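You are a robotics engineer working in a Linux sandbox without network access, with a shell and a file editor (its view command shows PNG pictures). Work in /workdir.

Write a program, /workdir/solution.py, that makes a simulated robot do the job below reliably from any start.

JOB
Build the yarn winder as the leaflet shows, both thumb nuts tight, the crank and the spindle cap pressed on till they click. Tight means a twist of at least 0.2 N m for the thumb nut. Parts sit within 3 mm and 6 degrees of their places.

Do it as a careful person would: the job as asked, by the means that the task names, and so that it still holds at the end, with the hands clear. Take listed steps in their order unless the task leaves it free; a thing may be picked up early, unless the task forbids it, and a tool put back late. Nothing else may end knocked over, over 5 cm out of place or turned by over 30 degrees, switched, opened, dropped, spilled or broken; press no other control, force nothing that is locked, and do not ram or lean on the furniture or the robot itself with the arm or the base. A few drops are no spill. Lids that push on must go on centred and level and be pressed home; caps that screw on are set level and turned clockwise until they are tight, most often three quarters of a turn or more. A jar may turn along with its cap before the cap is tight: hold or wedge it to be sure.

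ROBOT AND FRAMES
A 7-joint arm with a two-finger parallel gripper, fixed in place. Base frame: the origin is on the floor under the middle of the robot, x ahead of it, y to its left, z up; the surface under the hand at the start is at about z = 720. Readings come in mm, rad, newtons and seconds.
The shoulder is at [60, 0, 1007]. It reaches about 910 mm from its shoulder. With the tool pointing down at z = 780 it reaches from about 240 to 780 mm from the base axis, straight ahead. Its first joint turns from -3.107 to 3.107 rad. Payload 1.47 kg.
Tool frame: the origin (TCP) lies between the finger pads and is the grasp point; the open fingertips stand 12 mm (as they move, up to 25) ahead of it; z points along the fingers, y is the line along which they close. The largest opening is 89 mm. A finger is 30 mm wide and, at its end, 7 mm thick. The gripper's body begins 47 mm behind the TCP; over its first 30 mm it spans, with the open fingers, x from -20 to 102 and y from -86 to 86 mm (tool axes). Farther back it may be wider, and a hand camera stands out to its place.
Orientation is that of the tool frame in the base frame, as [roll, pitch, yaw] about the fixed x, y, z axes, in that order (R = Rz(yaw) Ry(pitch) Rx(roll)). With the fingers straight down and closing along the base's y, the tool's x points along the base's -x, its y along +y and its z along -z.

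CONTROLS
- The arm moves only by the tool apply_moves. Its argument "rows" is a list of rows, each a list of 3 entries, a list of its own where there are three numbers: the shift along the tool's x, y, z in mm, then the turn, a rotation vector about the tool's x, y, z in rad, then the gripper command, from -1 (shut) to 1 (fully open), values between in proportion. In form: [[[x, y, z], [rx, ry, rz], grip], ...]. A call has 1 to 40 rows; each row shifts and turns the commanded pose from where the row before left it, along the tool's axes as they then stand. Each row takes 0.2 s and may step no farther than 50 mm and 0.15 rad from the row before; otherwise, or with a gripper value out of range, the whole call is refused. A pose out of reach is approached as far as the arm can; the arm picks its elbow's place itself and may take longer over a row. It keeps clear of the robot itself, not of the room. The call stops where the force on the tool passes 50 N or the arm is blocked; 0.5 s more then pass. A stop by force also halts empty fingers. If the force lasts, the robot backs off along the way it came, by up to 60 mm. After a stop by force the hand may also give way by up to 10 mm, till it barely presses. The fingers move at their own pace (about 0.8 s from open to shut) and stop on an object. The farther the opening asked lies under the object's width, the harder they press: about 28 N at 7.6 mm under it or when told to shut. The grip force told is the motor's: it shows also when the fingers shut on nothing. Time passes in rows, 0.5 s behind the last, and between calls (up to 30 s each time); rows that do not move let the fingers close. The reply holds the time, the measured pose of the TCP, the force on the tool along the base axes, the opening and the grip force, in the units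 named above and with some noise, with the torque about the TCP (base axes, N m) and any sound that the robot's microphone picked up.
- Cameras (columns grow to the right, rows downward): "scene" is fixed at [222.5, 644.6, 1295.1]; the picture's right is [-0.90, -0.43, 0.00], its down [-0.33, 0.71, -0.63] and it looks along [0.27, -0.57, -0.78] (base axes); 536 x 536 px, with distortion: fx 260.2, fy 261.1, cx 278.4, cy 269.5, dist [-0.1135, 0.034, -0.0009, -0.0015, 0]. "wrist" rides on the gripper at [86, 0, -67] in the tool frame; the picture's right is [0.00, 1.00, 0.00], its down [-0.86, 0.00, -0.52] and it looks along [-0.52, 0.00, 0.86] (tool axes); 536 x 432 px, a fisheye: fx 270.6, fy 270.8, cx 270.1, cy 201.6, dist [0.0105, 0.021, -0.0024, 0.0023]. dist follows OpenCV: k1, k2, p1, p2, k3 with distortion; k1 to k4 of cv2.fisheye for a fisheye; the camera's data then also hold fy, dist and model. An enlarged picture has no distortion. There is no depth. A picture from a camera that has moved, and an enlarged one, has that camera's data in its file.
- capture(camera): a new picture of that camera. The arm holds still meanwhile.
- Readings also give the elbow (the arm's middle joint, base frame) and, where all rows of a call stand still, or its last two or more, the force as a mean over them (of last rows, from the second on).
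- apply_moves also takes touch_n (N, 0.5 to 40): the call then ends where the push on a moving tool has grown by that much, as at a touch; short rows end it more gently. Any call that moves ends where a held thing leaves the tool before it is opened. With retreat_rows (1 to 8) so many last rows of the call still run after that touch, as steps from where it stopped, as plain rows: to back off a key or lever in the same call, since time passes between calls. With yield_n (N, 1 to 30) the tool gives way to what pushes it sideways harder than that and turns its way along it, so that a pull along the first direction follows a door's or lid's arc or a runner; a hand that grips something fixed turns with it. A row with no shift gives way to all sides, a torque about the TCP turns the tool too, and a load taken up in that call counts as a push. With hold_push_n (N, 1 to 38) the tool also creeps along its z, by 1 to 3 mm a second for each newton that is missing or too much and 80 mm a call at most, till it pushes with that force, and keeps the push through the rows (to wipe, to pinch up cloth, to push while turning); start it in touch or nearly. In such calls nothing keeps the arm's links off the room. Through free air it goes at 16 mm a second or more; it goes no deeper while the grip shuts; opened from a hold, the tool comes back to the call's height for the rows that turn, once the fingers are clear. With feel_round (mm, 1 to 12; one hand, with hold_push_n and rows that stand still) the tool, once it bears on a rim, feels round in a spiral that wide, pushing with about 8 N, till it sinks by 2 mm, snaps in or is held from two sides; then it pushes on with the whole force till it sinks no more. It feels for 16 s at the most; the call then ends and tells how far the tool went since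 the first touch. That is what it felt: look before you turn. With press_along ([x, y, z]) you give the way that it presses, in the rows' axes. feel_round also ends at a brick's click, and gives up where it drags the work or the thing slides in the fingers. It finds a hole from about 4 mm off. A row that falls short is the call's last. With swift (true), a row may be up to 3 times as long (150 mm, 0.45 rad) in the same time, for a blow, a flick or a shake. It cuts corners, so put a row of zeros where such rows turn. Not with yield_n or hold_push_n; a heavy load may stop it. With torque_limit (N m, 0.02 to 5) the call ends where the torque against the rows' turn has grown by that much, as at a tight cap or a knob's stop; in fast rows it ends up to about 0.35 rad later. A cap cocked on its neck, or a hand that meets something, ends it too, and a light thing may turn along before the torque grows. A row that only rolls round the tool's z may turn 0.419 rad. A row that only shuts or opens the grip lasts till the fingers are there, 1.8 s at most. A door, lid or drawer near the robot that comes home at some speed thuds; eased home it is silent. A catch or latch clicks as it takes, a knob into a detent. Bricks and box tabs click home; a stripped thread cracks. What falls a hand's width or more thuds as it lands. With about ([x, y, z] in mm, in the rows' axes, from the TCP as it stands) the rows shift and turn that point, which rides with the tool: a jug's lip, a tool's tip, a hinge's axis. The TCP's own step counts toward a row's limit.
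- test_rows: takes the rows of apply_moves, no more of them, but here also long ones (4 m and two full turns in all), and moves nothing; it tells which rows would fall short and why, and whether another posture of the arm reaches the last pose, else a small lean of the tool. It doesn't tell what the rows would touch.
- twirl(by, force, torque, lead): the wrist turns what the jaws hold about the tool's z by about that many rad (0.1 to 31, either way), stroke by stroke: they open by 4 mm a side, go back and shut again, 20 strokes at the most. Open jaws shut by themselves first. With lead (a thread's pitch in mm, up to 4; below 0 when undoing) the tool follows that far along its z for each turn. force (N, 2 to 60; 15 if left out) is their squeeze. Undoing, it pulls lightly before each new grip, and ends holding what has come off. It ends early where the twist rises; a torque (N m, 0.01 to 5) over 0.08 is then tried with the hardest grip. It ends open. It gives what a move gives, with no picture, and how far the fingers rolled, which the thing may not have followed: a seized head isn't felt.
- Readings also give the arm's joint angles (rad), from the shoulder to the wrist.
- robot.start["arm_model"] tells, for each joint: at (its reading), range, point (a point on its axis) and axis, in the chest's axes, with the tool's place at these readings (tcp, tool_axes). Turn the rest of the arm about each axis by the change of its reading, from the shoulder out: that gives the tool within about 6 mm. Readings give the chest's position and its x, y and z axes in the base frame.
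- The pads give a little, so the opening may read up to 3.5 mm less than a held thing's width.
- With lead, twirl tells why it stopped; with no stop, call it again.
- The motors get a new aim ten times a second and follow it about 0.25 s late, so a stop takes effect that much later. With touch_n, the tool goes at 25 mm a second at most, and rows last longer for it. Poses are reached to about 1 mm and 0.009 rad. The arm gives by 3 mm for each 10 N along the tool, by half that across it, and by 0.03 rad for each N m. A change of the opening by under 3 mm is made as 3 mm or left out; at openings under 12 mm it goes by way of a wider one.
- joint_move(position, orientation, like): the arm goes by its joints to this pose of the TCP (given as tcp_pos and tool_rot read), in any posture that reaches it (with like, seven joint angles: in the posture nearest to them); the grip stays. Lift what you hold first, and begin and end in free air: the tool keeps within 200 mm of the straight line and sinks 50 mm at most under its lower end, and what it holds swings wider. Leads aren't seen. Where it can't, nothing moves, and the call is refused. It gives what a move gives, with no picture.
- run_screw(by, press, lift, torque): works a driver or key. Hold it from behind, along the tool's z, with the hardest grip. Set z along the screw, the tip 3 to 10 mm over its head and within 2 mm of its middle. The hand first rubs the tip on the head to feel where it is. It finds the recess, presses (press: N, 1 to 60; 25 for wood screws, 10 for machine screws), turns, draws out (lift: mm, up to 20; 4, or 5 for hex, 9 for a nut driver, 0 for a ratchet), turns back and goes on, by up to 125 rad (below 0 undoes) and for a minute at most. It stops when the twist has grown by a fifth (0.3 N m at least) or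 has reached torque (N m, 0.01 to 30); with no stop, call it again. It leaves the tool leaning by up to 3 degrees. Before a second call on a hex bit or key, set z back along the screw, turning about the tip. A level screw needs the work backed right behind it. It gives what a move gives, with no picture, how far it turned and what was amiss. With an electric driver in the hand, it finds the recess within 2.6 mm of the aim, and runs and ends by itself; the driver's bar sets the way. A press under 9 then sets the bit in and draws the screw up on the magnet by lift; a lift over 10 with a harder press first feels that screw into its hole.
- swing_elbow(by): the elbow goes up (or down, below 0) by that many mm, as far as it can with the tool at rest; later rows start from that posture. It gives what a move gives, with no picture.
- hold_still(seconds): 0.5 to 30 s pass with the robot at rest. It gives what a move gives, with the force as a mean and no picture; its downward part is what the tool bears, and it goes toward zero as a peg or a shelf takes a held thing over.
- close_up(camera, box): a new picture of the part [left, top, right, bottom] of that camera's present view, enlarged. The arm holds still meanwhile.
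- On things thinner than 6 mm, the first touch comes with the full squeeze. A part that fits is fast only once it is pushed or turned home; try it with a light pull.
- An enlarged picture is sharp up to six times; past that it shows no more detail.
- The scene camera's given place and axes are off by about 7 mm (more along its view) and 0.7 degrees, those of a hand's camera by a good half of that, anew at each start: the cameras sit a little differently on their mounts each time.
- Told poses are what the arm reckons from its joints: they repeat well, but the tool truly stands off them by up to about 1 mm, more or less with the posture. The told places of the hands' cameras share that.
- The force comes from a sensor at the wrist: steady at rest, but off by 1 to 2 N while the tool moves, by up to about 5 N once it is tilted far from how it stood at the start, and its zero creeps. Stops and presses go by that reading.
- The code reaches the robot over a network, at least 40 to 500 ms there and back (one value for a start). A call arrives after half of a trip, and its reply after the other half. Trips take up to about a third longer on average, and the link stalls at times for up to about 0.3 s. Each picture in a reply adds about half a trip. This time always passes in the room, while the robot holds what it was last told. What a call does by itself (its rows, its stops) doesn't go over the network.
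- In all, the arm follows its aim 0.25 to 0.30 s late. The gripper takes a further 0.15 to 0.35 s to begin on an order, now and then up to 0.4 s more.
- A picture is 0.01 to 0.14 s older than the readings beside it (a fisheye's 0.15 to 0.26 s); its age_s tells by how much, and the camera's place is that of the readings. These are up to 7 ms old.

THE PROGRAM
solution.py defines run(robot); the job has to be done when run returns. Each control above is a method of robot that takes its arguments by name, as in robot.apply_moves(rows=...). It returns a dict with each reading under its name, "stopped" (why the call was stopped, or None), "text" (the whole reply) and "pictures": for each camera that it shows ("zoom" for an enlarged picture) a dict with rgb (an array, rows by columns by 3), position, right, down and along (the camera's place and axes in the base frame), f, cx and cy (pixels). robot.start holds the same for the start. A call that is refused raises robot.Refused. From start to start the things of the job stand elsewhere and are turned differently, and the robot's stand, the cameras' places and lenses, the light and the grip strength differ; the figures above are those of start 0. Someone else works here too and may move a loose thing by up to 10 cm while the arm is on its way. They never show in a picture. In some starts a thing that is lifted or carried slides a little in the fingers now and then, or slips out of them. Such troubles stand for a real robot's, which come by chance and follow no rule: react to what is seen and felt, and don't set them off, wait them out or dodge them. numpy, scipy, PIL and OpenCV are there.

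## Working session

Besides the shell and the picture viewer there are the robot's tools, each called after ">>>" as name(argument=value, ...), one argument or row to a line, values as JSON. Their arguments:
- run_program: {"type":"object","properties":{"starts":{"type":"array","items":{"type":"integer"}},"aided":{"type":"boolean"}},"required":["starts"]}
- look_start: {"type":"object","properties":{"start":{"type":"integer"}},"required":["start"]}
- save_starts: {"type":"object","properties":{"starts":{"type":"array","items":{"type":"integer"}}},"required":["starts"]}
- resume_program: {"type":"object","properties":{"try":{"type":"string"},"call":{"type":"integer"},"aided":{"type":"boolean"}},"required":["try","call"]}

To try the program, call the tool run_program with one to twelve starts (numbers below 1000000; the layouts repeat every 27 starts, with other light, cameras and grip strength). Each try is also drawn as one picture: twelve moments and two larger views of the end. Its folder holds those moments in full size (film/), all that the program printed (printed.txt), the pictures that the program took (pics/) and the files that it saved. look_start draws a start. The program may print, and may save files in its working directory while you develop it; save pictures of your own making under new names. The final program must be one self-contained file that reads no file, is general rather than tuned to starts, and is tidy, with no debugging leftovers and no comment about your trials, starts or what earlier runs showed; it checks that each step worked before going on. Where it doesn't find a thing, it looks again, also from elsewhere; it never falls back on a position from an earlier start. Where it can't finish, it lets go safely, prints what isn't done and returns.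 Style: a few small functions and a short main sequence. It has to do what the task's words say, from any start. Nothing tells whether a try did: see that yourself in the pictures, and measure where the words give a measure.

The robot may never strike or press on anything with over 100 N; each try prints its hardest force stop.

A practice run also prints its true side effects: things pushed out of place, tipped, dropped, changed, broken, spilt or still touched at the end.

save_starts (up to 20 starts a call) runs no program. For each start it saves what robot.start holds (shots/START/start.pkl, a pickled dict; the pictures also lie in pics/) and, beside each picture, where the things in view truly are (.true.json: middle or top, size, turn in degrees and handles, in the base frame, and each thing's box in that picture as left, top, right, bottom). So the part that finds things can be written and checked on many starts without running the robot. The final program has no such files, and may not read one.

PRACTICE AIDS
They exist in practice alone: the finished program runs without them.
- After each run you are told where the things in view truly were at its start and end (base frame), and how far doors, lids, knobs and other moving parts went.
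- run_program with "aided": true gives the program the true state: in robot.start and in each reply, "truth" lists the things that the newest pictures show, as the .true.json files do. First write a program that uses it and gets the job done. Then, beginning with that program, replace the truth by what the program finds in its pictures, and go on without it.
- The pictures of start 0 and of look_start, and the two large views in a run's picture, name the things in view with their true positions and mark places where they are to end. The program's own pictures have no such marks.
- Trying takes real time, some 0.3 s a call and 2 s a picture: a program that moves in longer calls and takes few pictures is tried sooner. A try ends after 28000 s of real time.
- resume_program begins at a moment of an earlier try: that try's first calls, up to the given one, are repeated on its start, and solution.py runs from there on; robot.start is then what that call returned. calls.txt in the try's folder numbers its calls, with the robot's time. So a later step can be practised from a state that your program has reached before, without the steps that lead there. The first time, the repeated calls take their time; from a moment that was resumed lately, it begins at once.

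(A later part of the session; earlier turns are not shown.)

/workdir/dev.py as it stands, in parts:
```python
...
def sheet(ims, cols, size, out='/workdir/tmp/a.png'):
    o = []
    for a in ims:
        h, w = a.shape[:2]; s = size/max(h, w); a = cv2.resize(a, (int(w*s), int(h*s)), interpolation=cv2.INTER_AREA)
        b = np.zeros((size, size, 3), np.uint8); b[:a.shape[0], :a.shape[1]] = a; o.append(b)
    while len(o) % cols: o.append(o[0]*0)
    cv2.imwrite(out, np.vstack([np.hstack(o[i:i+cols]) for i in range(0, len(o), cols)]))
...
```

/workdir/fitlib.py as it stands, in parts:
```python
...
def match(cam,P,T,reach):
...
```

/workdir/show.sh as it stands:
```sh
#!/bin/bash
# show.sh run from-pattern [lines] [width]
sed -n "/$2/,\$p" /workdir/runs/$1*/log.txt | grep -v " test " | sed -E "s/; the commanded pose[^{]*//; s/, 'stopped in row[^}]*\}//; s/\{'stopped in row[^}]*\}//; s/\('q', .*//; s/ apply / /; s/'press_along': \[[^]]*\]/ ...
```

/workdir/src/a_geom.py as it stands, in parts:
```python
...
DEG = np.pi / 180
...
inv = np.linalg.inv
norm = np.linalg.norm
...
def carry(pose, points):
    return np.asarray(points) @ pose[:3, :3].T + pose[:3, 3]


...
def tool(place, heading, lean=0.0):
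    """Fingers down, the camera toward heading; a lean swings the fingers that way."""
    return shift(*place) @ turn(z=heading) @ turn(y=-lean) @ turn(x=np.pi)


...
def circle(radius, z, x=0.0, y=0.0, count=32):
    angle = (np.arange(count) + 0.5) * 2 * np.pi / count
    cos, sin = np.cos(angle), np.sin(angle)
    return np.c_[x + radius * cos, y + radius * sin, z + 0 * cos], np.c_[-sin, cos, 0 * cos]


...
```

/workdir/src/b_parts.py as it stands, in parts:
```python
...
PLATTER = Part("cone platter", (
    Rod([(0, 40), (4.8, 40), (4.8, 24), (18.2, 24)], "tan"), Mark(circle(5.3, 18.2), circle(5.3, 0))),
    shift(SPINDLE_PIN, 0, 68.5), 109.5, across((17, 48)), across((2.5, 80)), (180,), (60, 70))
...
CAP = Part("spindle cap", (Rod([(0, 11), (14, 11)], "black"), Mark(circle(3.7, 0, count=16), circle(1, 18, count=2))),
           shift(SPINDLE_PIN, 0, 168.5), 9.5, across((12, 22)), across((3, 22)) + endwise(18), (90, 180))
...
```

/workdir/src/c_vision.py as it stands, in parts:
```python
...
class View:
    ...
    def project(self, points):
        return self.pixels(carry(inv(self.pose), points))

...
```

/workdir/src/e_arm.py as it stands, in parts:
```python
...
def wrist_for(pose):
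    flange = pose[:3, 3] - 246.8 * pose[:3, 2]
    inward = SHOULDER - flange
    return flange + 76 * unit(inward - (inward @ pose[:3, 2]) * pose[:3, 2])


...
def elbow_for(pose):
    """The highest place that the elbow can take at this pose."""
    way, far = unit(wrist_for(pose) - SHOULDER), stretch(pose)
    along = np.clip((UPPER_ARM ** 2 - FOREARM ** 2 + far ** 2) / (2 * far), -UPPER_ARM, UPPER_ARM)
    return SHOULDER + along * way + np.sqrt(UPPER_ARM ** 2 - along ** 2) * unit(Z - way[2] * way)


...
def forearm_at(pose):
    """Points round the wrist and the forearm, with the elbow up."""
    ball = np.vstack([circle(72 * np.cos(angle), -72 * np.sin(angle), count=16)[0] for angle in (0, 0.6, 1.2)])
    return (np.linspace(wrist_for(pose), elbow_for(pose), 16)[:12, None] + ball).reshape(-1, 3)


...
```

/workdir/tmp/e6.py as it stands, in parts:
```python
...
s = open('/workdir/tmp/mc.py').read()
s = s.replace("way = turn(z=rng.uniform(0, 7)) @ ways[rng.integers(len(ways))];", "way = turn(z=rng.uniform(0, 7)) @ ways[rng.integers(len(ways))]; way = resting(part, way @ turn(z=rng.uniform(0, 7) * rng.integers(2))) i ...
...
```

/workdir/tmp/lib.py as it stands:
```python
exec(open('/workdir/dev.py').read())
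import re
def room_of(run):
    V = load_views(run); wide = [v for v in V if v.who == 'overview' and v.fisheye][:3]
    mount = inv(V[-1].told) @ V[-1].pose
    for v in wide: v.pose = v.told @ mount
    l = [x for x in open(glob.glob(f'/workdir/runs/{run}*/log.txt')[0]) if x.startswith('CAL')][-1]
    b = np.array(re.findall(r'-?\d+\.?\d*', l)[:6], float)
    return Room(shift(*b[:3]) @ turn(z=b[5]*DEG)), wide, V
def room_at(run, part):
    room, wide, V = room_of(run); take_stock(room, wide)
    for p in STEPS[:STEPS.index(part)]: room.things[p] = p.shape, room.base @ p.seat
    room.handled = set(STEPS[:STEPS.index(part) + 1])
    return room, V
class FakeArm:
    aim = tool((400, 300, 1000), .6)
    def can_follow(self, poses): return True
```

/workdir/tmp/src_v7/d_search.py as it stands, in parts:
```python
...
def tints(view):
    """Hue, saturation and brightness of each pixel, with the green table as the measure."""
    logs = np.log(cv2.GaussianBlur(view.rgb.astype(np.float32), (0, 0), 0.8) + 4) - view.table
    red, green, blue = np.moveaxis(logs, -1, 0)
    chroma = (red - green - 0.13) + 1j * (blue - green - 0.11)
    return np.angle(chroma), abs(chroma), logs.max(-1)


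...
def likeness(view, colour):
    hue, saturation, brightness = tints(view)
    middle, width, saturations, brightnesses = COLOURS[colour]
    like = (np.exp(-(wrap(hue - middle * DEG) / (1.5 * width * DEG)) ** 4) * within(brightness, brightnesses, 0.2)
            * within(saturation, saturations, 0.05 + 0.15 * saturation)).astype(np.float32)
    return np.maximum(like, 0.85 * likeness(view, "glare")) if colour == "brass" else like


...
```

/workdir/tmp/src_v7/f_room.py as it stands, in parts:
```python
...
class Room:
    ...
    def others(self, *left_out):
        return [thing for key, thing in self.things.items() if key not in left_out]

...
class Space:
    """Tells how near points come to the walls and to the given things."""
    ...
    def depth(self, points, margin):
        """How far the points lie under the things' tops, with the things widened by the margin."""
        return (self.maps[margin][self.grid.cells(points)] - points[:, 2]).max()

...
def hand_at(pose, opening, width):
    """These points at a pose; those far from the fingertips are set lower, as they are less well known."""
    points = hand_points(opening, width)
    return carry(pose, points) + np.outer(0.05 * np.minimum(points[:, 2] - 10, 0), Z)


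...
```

```bash
cd /workdir && ./show.sh 029_start6 "DROP cone platter" 75 165 | grep -v "^  fit"
```

```text
DROP cone platter
  #939 _follow2<approach 1  t2026 (643.7 281.6 921.8 h-30.0 l40.1) F [1.1, -0.8, -2.2] w 0.0   
  #940 _follow2<make_safe 1  t2027 (643.7 281.6 921.8 h-30.0 l40.1) F [1.1, -0.8, -2.2] w 8.0   
  #941 _follow2<approach 2  t2028 (643.9 281.5 951.4 h-30.0 l40.0) F [1.1, -0.9, -2.2] w 8.0   
  #942 _follow2<approach 5  t2031 (658.9 272.9 901.8 h-34.7 l13.9) F [1.1, -0.6, -2.1] w 8.0   
  #943 _follow2<open_wide 1  t2033 (658.9 272.9 901.8 h-34.7 l13.9) F [1.1, -0.6, -2.0] w 8.0   
  #944 _follow2<open_wide 1  t2035 (658.9 272.9 901.3 h-34.7 l13.9) F [1.2, -0.6, -2.0] w 88.8   
  #947 _follow2<approach 4  t2038 (659.1 273.1 961.4 h-34.7 l13.9) F [1.0, -0.6, -2.3] w 88.8   
  #948 _follow2<untangle 4  t2040 (659.2 273.7 1099.5 h-34.6 l13.9) F [0.8, -0.6, -2.2] w 88.8   
  #949 take_posture<untangle joint 0  t2042 (372.8 248.5 1100.5 h38.5 l-0.1) F [1.4, -0.5, -2.0] w 88.8   
  #950 _follow2<anywhere 1  t2043 (373.4 248.4 1100.3 h38.4 l-0.2) F [1.2, -0.4, -2.3] w 88.8   
  #951 _follow2<overview 4  t2045 (437.9 317.1 1048.7 h39.9 l27.6) F [1.1, -0.8, -2.6] w 88.8   
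  #954 _follow2<overview 14  t2050 (410.4 428.7 1028.1 h137.3 l18.0) F [1.2, -0.8, -2.5] w 88.8   
  #957 _follow2<overview 26  t2057 (591.4 211.1 1028.7 h-65.1 l18.0) F [1.1, -0.4, -2.0] w 88.8   
  #960 _follow2<approach 6  t2061 (655.3 268.4 900.6 h-64.7 l14.1) F [1.0, -0.5, -2.4] w 88.4   
  #963 _follow2<approach 14  t2067 (695.1 302.6 893.0 h25.7 l0.1) F [1.0, -0.4, -2.1] w 88.8   
IDENT cone platter [648.5  278.71 720.  ] [713.57 249.02 719.98] tilt 0 0.70
AT cone platter inf [220.24  64.66   0.04] tilt 0
PLAN cone platter ('18.6', 48, '(709.5 253.1 754.8 h-45.0 l40.0)', '(548.8 319.8 823.3 h-29.9 l40.0)')
  #968 _follow2<take 1  t2075 (694.9 302.7 892.5 h25.5 l0.0) F [1.1, -0.3, -2.1] w 62.8   
  #969 _follow2<approach 16  t2080 (676.0 286.4 874.8 h-44.8 l40.0) F [1.0, -0.6, -2.3] w 62.8   
  #972 _follow2<approach 5  t2084 (708.6 253.1 816.8 h-44.9 l40.0) F [1.0, -0.8, -2.0] w 62.8   
  #973 _follow2<hover 1  t2085 (708.7 253.0 816.7 h-45.0 l40.0) F [1.0, -0.8, -2.1] w 62.8   
  #974 _follow2<reach_down 14 {'touch_n': 6} t2088 (712.7 254.7 763.5 h-44.8 l40.1) F [1.0, -1.0, -2.2] w 62.8  {'the wrist leant on something, up to 16 N': ''} 
  #975 _follow2<make_safe 1  t2090 (713.0 254.9 763.5 h-44.8 l40.1) F [1.1, -0.7, -2.1] w 70.8  {'the wrist leant on something, up to 16 N': ''} 
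  #976 _follow2<approach 2  t2091 (710.2 252.5 805.2 h-44.8 l39.9) F [1.2, -1.1, -2.3] w 70.8  {'the wrist leant on something, up to 15 N': ''} 
  #977 _follow2<approach 2  t2092 (712.5 254.5 813.9 h-44.9 l40.1) F [1.4, -0.9, -2.1] w 70.8   
  #978 _follow2<approach 6  t2095 (722.8 242.3 900.5 h-39.3 l14.0) F [1.6, -0.6, -2.4] w 70.4   
AT cone platter inf [220.4   64.21   0.04] tilt 0
PLAN cone platter ('18.6', 48, '(709.3 252.7 754.8 h-45.0 l40.0)', '(548.8 319.8 823.3 h-29.9 l40.0)')
  #983 _follow2<take 1  t2101 (722.8 242.4 900.6 h-39.3 l14.0) F [1.4, -0.5, -2.0] w 62.8   
  #984 _follow2<approach 5  t2103 (675.6 286.8 875.2 h-45.0 l40.2) F [1.2, -0.7, -2.2] w 62.8   
  #987 _follow2<approach 5  t2108 (708.7 252.5 816.6 h-45.1 l40.2) F [1.4, -0.8, -1.9] w 62.8   
  #988 _follow2<hover 1  t2108 (708.8 252.5 816.6 h-45.1 l40.2) F [1.4, -0.9, -1.9] w 62.8   
  #989 _follow2<reach_down 14 {'touch_n': 6} t2112 (712.5 254.6 763.9 h-45.1 l40.4) F [1.2, -0.8, -2.0] w 62.8  {'the wrist leant on something, up to 16 N': ''} 
  #990 _follow2<make_safe 1  t2113 (712.7 254.9 763.4 h-44.9 l40.2) F [1.2, -1.0, -2.0] w 70.8  {'the wrist leant on something, up to 16 N': ''} 
  #991 _follow2<approach 2  t2115 (710.2 252.2 804.9 h-45.1 l40.1) F [1.2, -0.9, -2.2] w 70.4  {'the wrist leant on something, up to 15 N': ''} 
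  #992 _follow2<approach 2  t2116 (712.2 254.5 814.1 h-45.0 l40.2) F [1.1, -1.1, -2.1] w 70.8   
  #993 _follow2<approach 6  t2119 (723.4 241.4 900.3 h-39.1 l13.8) F [1.3, -0.7, -2.0] w 70.4   
AT cone platter inf [220.39  64.34   0.04] tilt 0
PLAN cone platter ('18.6', 48, '(709.3 252.8 754.8 h-45.0 l40.0)', '(548.8 319.8 823.3 h-29.9 l40.0)')
  #998 _follow2<take 1  t2125 (723.5 241.3 900.2 h-39.1 l13.9) F [1.6, -0.7, -2.1] w 62.8   
  #999 _follow2<approach 5  t2128 (675.6 287.3 876.2 h-45.0 l40.0) F [1.3, -0.9, -2.0] w 62.8   
  #1002 _follow2<approach 5  t2132 (708.7 253.5 816.5 h-45.0 l39.9) F [1.1, -0.8, -2.0] w 62.8   
  #1003 _follow2<hover 1  t2133 (708.8 253.4 816.4 h-45.0 l39.9) F [1.2, -0.8, -2.0] w 62.8   
  #1004 _follow2<reach_down 14 {'touch_n': 6} t2136 (712.3 254.8 762.5 h-45.0 l40.1) F [1.3, -0.7, -2.2] w 62.4  {'the wrist leant on something, up to 14 N': ''} 
  #1005 _follow2<make_safe 1  t2138 (712.2 254.6 762.3 h-44.9 l40.0) F [1.2, -0.7, -2.1] w 70.4  {'the wrist leant on something, up to 15 N': ''} 
  #1006 _follow2<approach 2  t2139 (709.5 252.4 805.8 h-44.9 l39.8) F [1.4, -0.9, -2.2] w 70.4  {'the wrist leant on something, up to 13 N': ''} 
  #1007 _follow2<approach 2  t2140 (712.8 254.6 814.1 h-45.0 l40.1) F [1.2, -0.9, -2.1] w 70.4   
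  #1008 _follow2<approach 6  t2143 (723.2 241.5 901.5 h-39.3 l14.0) F [1.4, -0.9, -2.0] w 70.4   
AT cone platter inf [220.36  64.37   0.04] tilt 0
PLAN cone platter ('18.6', 48, '(709.3 252.8 754.8 h-45.0 l40.0)', '(548.8 319.8 823.3 h-29.9 l40.0)')
  #1013 _follow2<take 1  t2149 (723.1 242.0 901.5 h-39.3 l14.0) F [1.4, -0.6, -2.0] w 62.8   
  #1014 _follow2<approach 5  t2152 (675.9 286.7 875.4 h-45.1 l40.0) F [1.4, -0.9, -2.1] w 62.4   
  #1017 _follow2<approach 5  t2156 (708.8 252.9 816.8 h-45.1 l40.0) F [1.3, -0.8, -2.1] w 62.4   
  #1018 _follow2<hover 1  t2157 (708.8 253.0 816.9 h-45.1 l40.0) F [1.3, -0.8, -2.1] w 62.4   
  #1019 _follow2<reach_down 14 {'touch_n': 6} t2160 (712.7 255.1 762.0 h-45.0 l40.2) F [1.1, -0.9, -2.3] w 62.4  {'the wrist leant on something, up to 13 N': ''} 
  #1020 _follow2<make_safe 1  t2162 (712.8 255.0 762.3 h-45.0 l40.3) F [1.2, -0.9, -2.4] w 70.4  {'the wrist leant on something, up to 15 N': ''} 
  #1021 _follow2<approach 2  t2163 (709.9 253.1 806.4 h-45.1 l40.1) F [1.2, -0.9, -2.0] w 70.4  {'the wrist leant on something, up to 14 N': ''} 
  #1022 _follow2<approach 2  t2164 (712.9 254.8 814.1 h-45.0 l40.2) F [1.1, -0.8, -2.3] w 70.4   
FAILED cone platter
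  #1023 _follow2<approach 6  t2166 (769.2 179.3 929.5 h-47.7 l28.1) F [1.6, -0.9, -2.8] w 70.4   
```

```bash
cd /workdir && ./show.sh 029_start20 "DROP spindle cap" 400 150 | grep -E "IDENT|DROP|SLIDE|^AT" | head -40; cat > tmp/t51.py <<'E'
exec(open('/workdir/tmp/lib.py').read())
lines = open('/workdir/runs/029_start20/log.txt').read().split('\n')
k = next(i for i, l in enumerate(lines) if l.startswith('DROP spindle cap')); call = int(re.match(r'  #(\d+)', lines[k + 1]).group(1))
room, V = room_at('029_start20', CAP)
vs = [v for v in V if v.call > call][:12]
print([(v.call, v.who) for v in vs])
ims = []
for v in vs:
    im = v.rgb[:, :, ::-1].copy(); u = v.project(np.array([644, 224, 751.])); cv2.circle(im, (int(u[0]), int(u[1])), 14 if v.fisheye else 60, (0, 255, 0), 1); ims.append(im)
sheet(ims, 4, 420)
E
python3 tmp/t51.py
```

```text
DROP spindle cap
IDENT spindle cap [590.6  280.29 720.  ] [590.6  280.29 720.  ] tilt 0 0.00
IDENT spindle cap [668.68  28.15 752.96] [677.31   8.72 754.94] tilt 86 0.04
IDENT spindle cap [677.68  10.15 730.96] [667.73  -5.62 742.  ] tilt 0 0.01
IDENT spindle cap [1016.68  439.15  730.96] [1039.37  423.2   730.96] tilt 90 0.01
IDENT spindle cap [548.68 322.15 719.9 ] [515.08 346.46 776.96] tilt 90 0.01
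IDENT spindle cap [668.68  28.15 752.96] [666.09  -9.65 765.17] tilt 103 0.05
IDENT spindle cap [677.68  10.15 730.96] [667.7  -6.2 760. ] tilt 180 0.02
IDENT spindle cap [1016.68  439.15  730.96] [1036.14  425.33  730.96] tilt 90 0.01
IDENT spindle cap [548.68 322.15 719.9 ] [510.68 343.1  776.96] tilt 90 0.01
IDENT spindle cap [668.68  28.15 752.96] [673.15  28.91 752.96] tilt 90 0.02
IDENT spindle cap [677.68  10.15 730.96] [663.61   3.97 752.96] tilt 90 0.01
IDENT spindle cap [548.68 322.15 719.9 ] [512.58 349.35 776.96] tilt 90 0.00
IDENT spindle cap [668.68  28.15 752.96] [670.11 -17.54 754.97] tilt 71 0.06
IDENT spindle cap [677.68  10.15 730.96] [669.64   1.47 760.  ] tilt 180 0.02
AT tall yarn guide inf [ 295.96 -150.74    8.1 ] tilt 0
DROP tall yarn guide
IDENT tall yarn guide [678.84 217.34 720.  ] [678.23 237.92 730.19] tilt 19 0.07
IDENT tall yarn guide [815.68 238.15 727.95] [848.7  185.92 727.96] tilt 90 0.65
AT tall yarn guide inf [308.57 115.59   8.07] tilt 90
SLIDE tall yarn guide ('(829.8 211.4 763.5 h15.4 l30.0)', '(762.2 229.5 763.5 h15.4 l30.0)')
IDENT tall yarn guide [818.68 256.15 727.95] [854.27 204.51 729.06] tilt 90 0.67
AT tall yarn guide inf [299.38 132.68   9.16] tilt 90
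SLIDE tall yarn guide ('(830.1 233.0 764.4 h-13.2 l30.0)', '(760.1 233.0 764.4 h-13.2 l30.0)')
IDENT tall yarn guide [842.68 214.15 727.95] [842.64 213.21 727.93] tilt 90 0.62
AT tall yarn guide inf [284.99 130.61   8.04] tilt 90
SLIDE tall yarn guide ('(814.3 241.9 764.0 h-12.2 l30.0)', '(759.3 241.9 764.0 h-12.2 l30.0)')
IDENT tall yarn guide [833.68 220.15 727.95] [832.31 219.07 727.94] tilt 90 0.63
AT tall yarn guide inf [273.55 127.47   8.04] tilt 90
SLIDE tall yarn guide ('(810.4 242.9 763.5 h-12.1 l30.0)', '(740.4 242.9 763.5 h-12.1 l30.0)')
IDENT tall yarn guide [827.68 232.15 727.95] [827.86 232.19 728.74] tilt 90 0.67
AT tall yarn guide inf [261.13 133.61   8.84] tilt 90
SLIDE tall yarn guide False
AT tall yarn guide inf [261.22 133.71   8.84] tilt 90
SLIDE tall yarn guide False
AT tall yarn guide inf [261.13 133.67   8.84] tilt 90
SLIDE tall yarn guide False
AT tall yarn guide inf [261.08 133.51   8.84] tilt 90
SLIDE tall yarn guide False
AT short yarn guide inf [ 268.84 -204.58    8.11] tilt 0
[(1035, 'surroundings'), (1042, 'overview'), (1045, 'overview'), (1048, 'overview'), (1051, 'close_look'), (1054, 'close_look'), (1057, 'close_look'), (1060, 'close_look'), (1063, 'close_look'), (1066, 'close_look'), (1069, 'close_look'), (1072, 'close_look')]
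```

View /workdir/tmp/a.png

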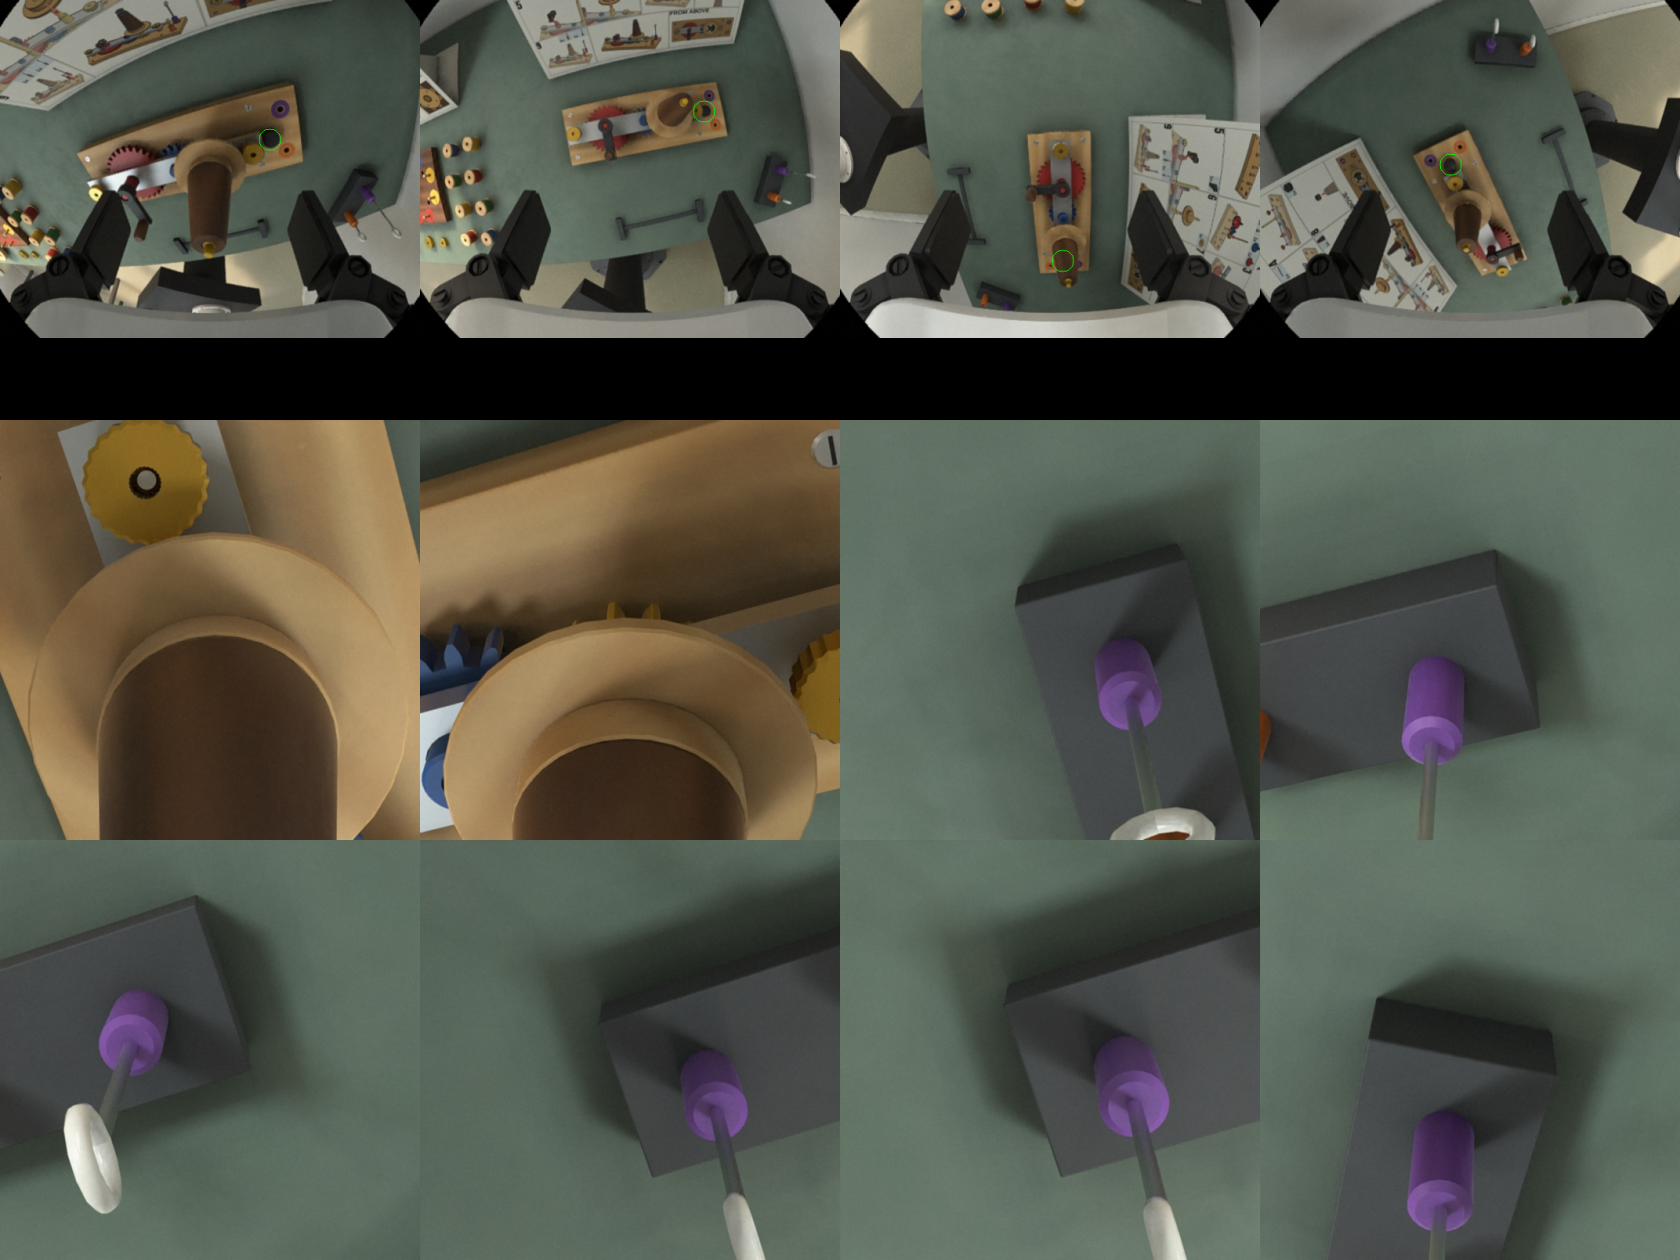

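```bash
cd /workdir && cat > tmp/t52.py <<'E'
exec(open('/workdir/tmp/lib.py').read())
room, V = room_at('029_start20', CAP)
vs = [v for v in V if v.call >= 1035 and v.fisheye][:4]
ims = []
for v in vs:
    u = v.project(np.array([644, 224, 751.])).round().astype(int); h, s, b = tints(v)
    sl = np.s_[u[1] - 4:u[1] + 5, u[0] - 4:u[0] + 5]
    print('hue %.0f sat %.2f bri %.2f like %.2f' % (np.median(h[sl]) / DEG, np.median(s[sl]), np.median(b[sl]), likeness(v, 'black')[sl].mean()), np.median(v.rgb[sl], (0, 1)), np.exp(v.table))
    ims += [v.rgb[:, :, ::-1], (likeness(v, 'black')[..., None] * np.ones(3) * 255).astype(np.uint8)]
sheet(ims, 4, 420)
E
python3 tmp/t52.py
```

```text
hue -80 sat 0.04 bri -0.81 like 0.99 [27. 28. 26.] [70.05 81.67 72.15]
hue -73 sat 0.12 bri -0.78 like 0.48 [32. 32. 29.] [81.51 93.78 82.33]
hue -45 sat 0.49 bri -0.28 like 0.00 [60. 42. 28.] [84.69 97.05 85.42]
hue -46 sat 0.02 bri -0.52 like 0.96 [37. 37. 37.] [69.4  80.46 70.86]
```

View /workdir/tmp/a.png

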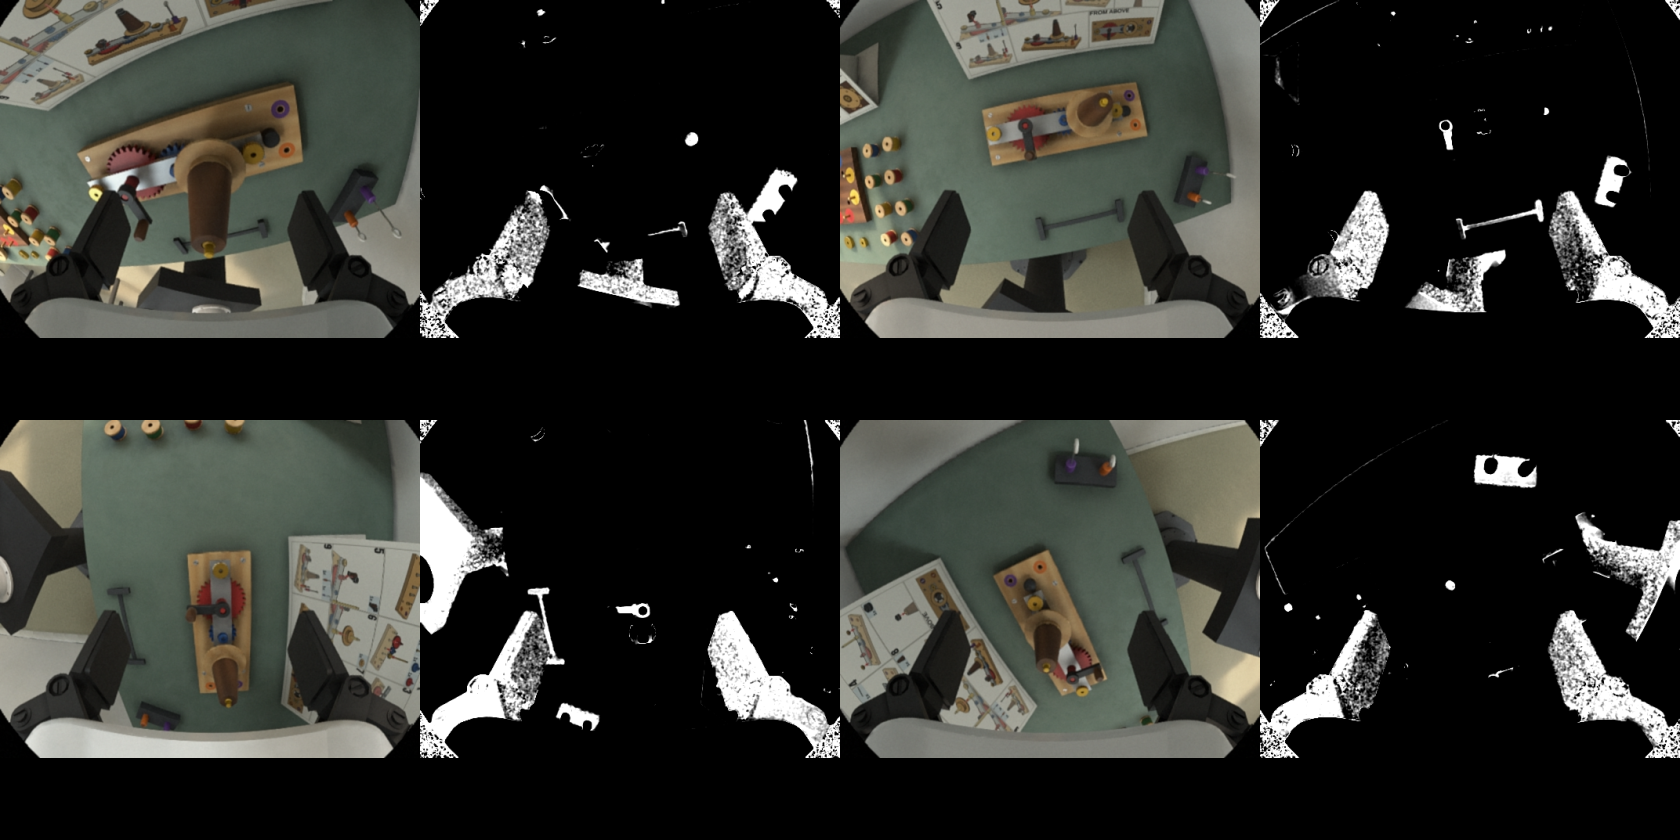

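```bash
cd /workdir && for s in 11 48 6; do ./show.sh 029_start$s "DROP gear bridge" 300 150 | grep -E "SLIDE|^AT gear|PLAN gear bridge \(" | head -17; echo; done; cat > tmp/t53.py <<'E'
exec(open('/workdir/tmp/lib.py').read())
P = tool((712.7, 254.7, 764), -44.9 * DEG, 40.1 * DEG); tip = np.array([554.3, 315.3, 898.])
print('tip in tool', carry(inv(P), tip), 'wrist in tool', carry(inv(P), wrist_for(P)), 'elbow', elbow_for(P), 'd wrist', norm(tip - wrist_for(P)))
room, V = room_at('029_start6', PLATTER); sp = Space(room, room.others(PLATTER))
for z in (764, 755):
    P[2, 3] = z; print(z, [(m, round(sp.depth(hand_at(P, 63, 48), m), 1), round(sp.depth(forearm_at(P), m), 1)) for m in (2, 6, 12, 22)])
E
python3 tmp/t53.py; grep "#972 \|#975 " runs/029_start6/log.txt | cut -c1-250
```

```text
AT gear bridge inf [ -6.59 -91.64   0.49] tilt 0
SLIDE gear bridge ('(408.3 332.8 752.3 h43.7 l0.0)', '(390.7 350.5 752.3 h43.7 l0.0)')
AT gear bridge inf [-28.66 -90.04   0.44] tilt 0
SLIDE gear bridge ('(393.9 349.6 752.2 h46.3 l0.0)', '(376.2 367.3 752.2 h46.3 l0.0)')
AT gear bridge inf [-51.14 -89.62   0.44] tilt 0
SLIDE gear bridge ('(378.3 365.8 752.2 h49.0 l0.0)', '(360.6 383.5 752.2 h49.0 l0.0)')
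AT gear bridge inf [-73.88 -89.33   0.48] tilt 0
SLIDE gear bridge ('(362.4 382.1 752.3 h51.6 l0.0)', '(380.1 364.4 752.3 h51.6 l0.0)')
AT gear bridge inf [-50.51 -87.56   0.85] tilt 1
SLIDE gear bridge ('(380.3 366.9 753.2 h48.9 l0.0)', '(362.7 384.6 753.2 h48.9 l0.0)')
AT gear bridge inf [-74.49 -87.61   0.49] tilt 0
SLIDE gear bridge ('(363.2 383.7 752.3 h51.7 l0.0)', '(345.5 401.4 752.3 h51.7 l0.0)')
AT gear bridge inf [-97.42 -87.17   0.45] tilt 0
SLIDE gear bridge ('(347.3 400.3 752.3 h54.3 l0.0)', '(329.6 417.9 752.3 h54.3 l0.0)')
AT gear bridge inf [-120.34  -86.33    0.51] tilt 0
PLAN gear bridge ('18.8', 34, '(299.0 451.3 745.9 h133.6 l-0.0)', '(286.9 498.0 745.9 h60.0 l0.0)')
AT gear bridge inf [-196.86 -105.21    0.47] tilt 0

AT gear bridge inf [ -3.67 -82.77  -0.43] tilt 0
SLIDE gear bridge ('(447.6 295.9 754.9 h37.4 l-15.0)', '(435.1 317.6 754.9 h37.4 l-15.0)')
AT gear bridge inf [-26.59 -75.43  -0.4 ] tilt 0
SLIDE gear bridge ('(439.4 315.2 754.9 h-109.9 l15.0)', '(391.8 342.7 754.9 h-109.9 l15.0)')
AT gear bridge inf [-76.56 -87.75  -0.36] tilt 0
SLIDE gear bridge ('(397.5 347.6 752.4 h45.9 l0.0)', '(379.8 365.3 752.4 h45.9 l0.0)')
AT gear bridge inf [-98.75 -87.13  -0.37] tilt 0
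SLIDE gear bridge ('(382.2 363.8 752.4 h48.5 l0.0)', '(360.5 376.3 752.4 h48.5 l0.0)')
AT gear bridge inf [-121.49  -92.15   -0.37] tilt 0
PLAN gear bridge ('27.3', 34, '(346.2 392.6 749.3 h-45.0 l50.0)', '(497.3 372.1 787.7 h-44.9 l50.0)')
AT gear bridge 0.1 [ 0.85  0.01 38.08] tilt 0

AT gear bridge inf [ -6.3  -81.05   0.02] tilt 0
SLIDE gear bridge ('(450.5 305.5 752.2 h38.0 l0.0)', '(415.9 285.5 752.2 h38.0 l0.0)')
AT gear bridge inf [ -15.96 -116.08    0.03] tilt 0
PLAN gear bridge ('9.3', 34, '(402.0 302.0 745.9 h139.3 l0.0)', '(496.3 374.2 783.8 h135.1 l-0.0)')
AT gear bridge -0.0 [-0.26 -0.23 37.96] tilt 0

tip in tool [ -32.23   68.88 -202.32] wrist in tool [  -7.04   75.67 -246.8 ] elbow [ 288.77  150.24 1124.12] d wrist 51.56681626142303
764 [(2, np.float64(-16.2), np.float64(-4.5)), (6, np.float64(-16.2), np.float64(5.1)), (12, np.float64(-16.2), np.float64(16.8)), (22, np.float64(39.2), np.float64(16.8))]
755 [(2, np.float64(-7.2), np.float64(3.8)), (6, np.float64(-7.2), np.float64(13.4)), (12, np.float64(-7.2), np.float64(25.4)), (22, np.float64(48.2), np.float64(25.4))]
  #972 _follow2<approach apply 5  t2084 (708.6 253.1 816.8 h-44.9 l40.0) F [1.0, -0.8, -2.0] T [-0.05, -0.03, -0.03] w 62.8   ('q', [0.9, 0.9, -0.5, 1.4, -0.4, 0.8, 1.6], 1143)
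  #975 _follow2<make_safe apply 1  t2090 (713.0 254.9 763.5 h-44.8 l40.1) F [1.1, -0.7, -2.1] T [-0.06, -0.04, -0.03] w 70.8  {'the wrist leant on something, up to 16 N': ''} 
```

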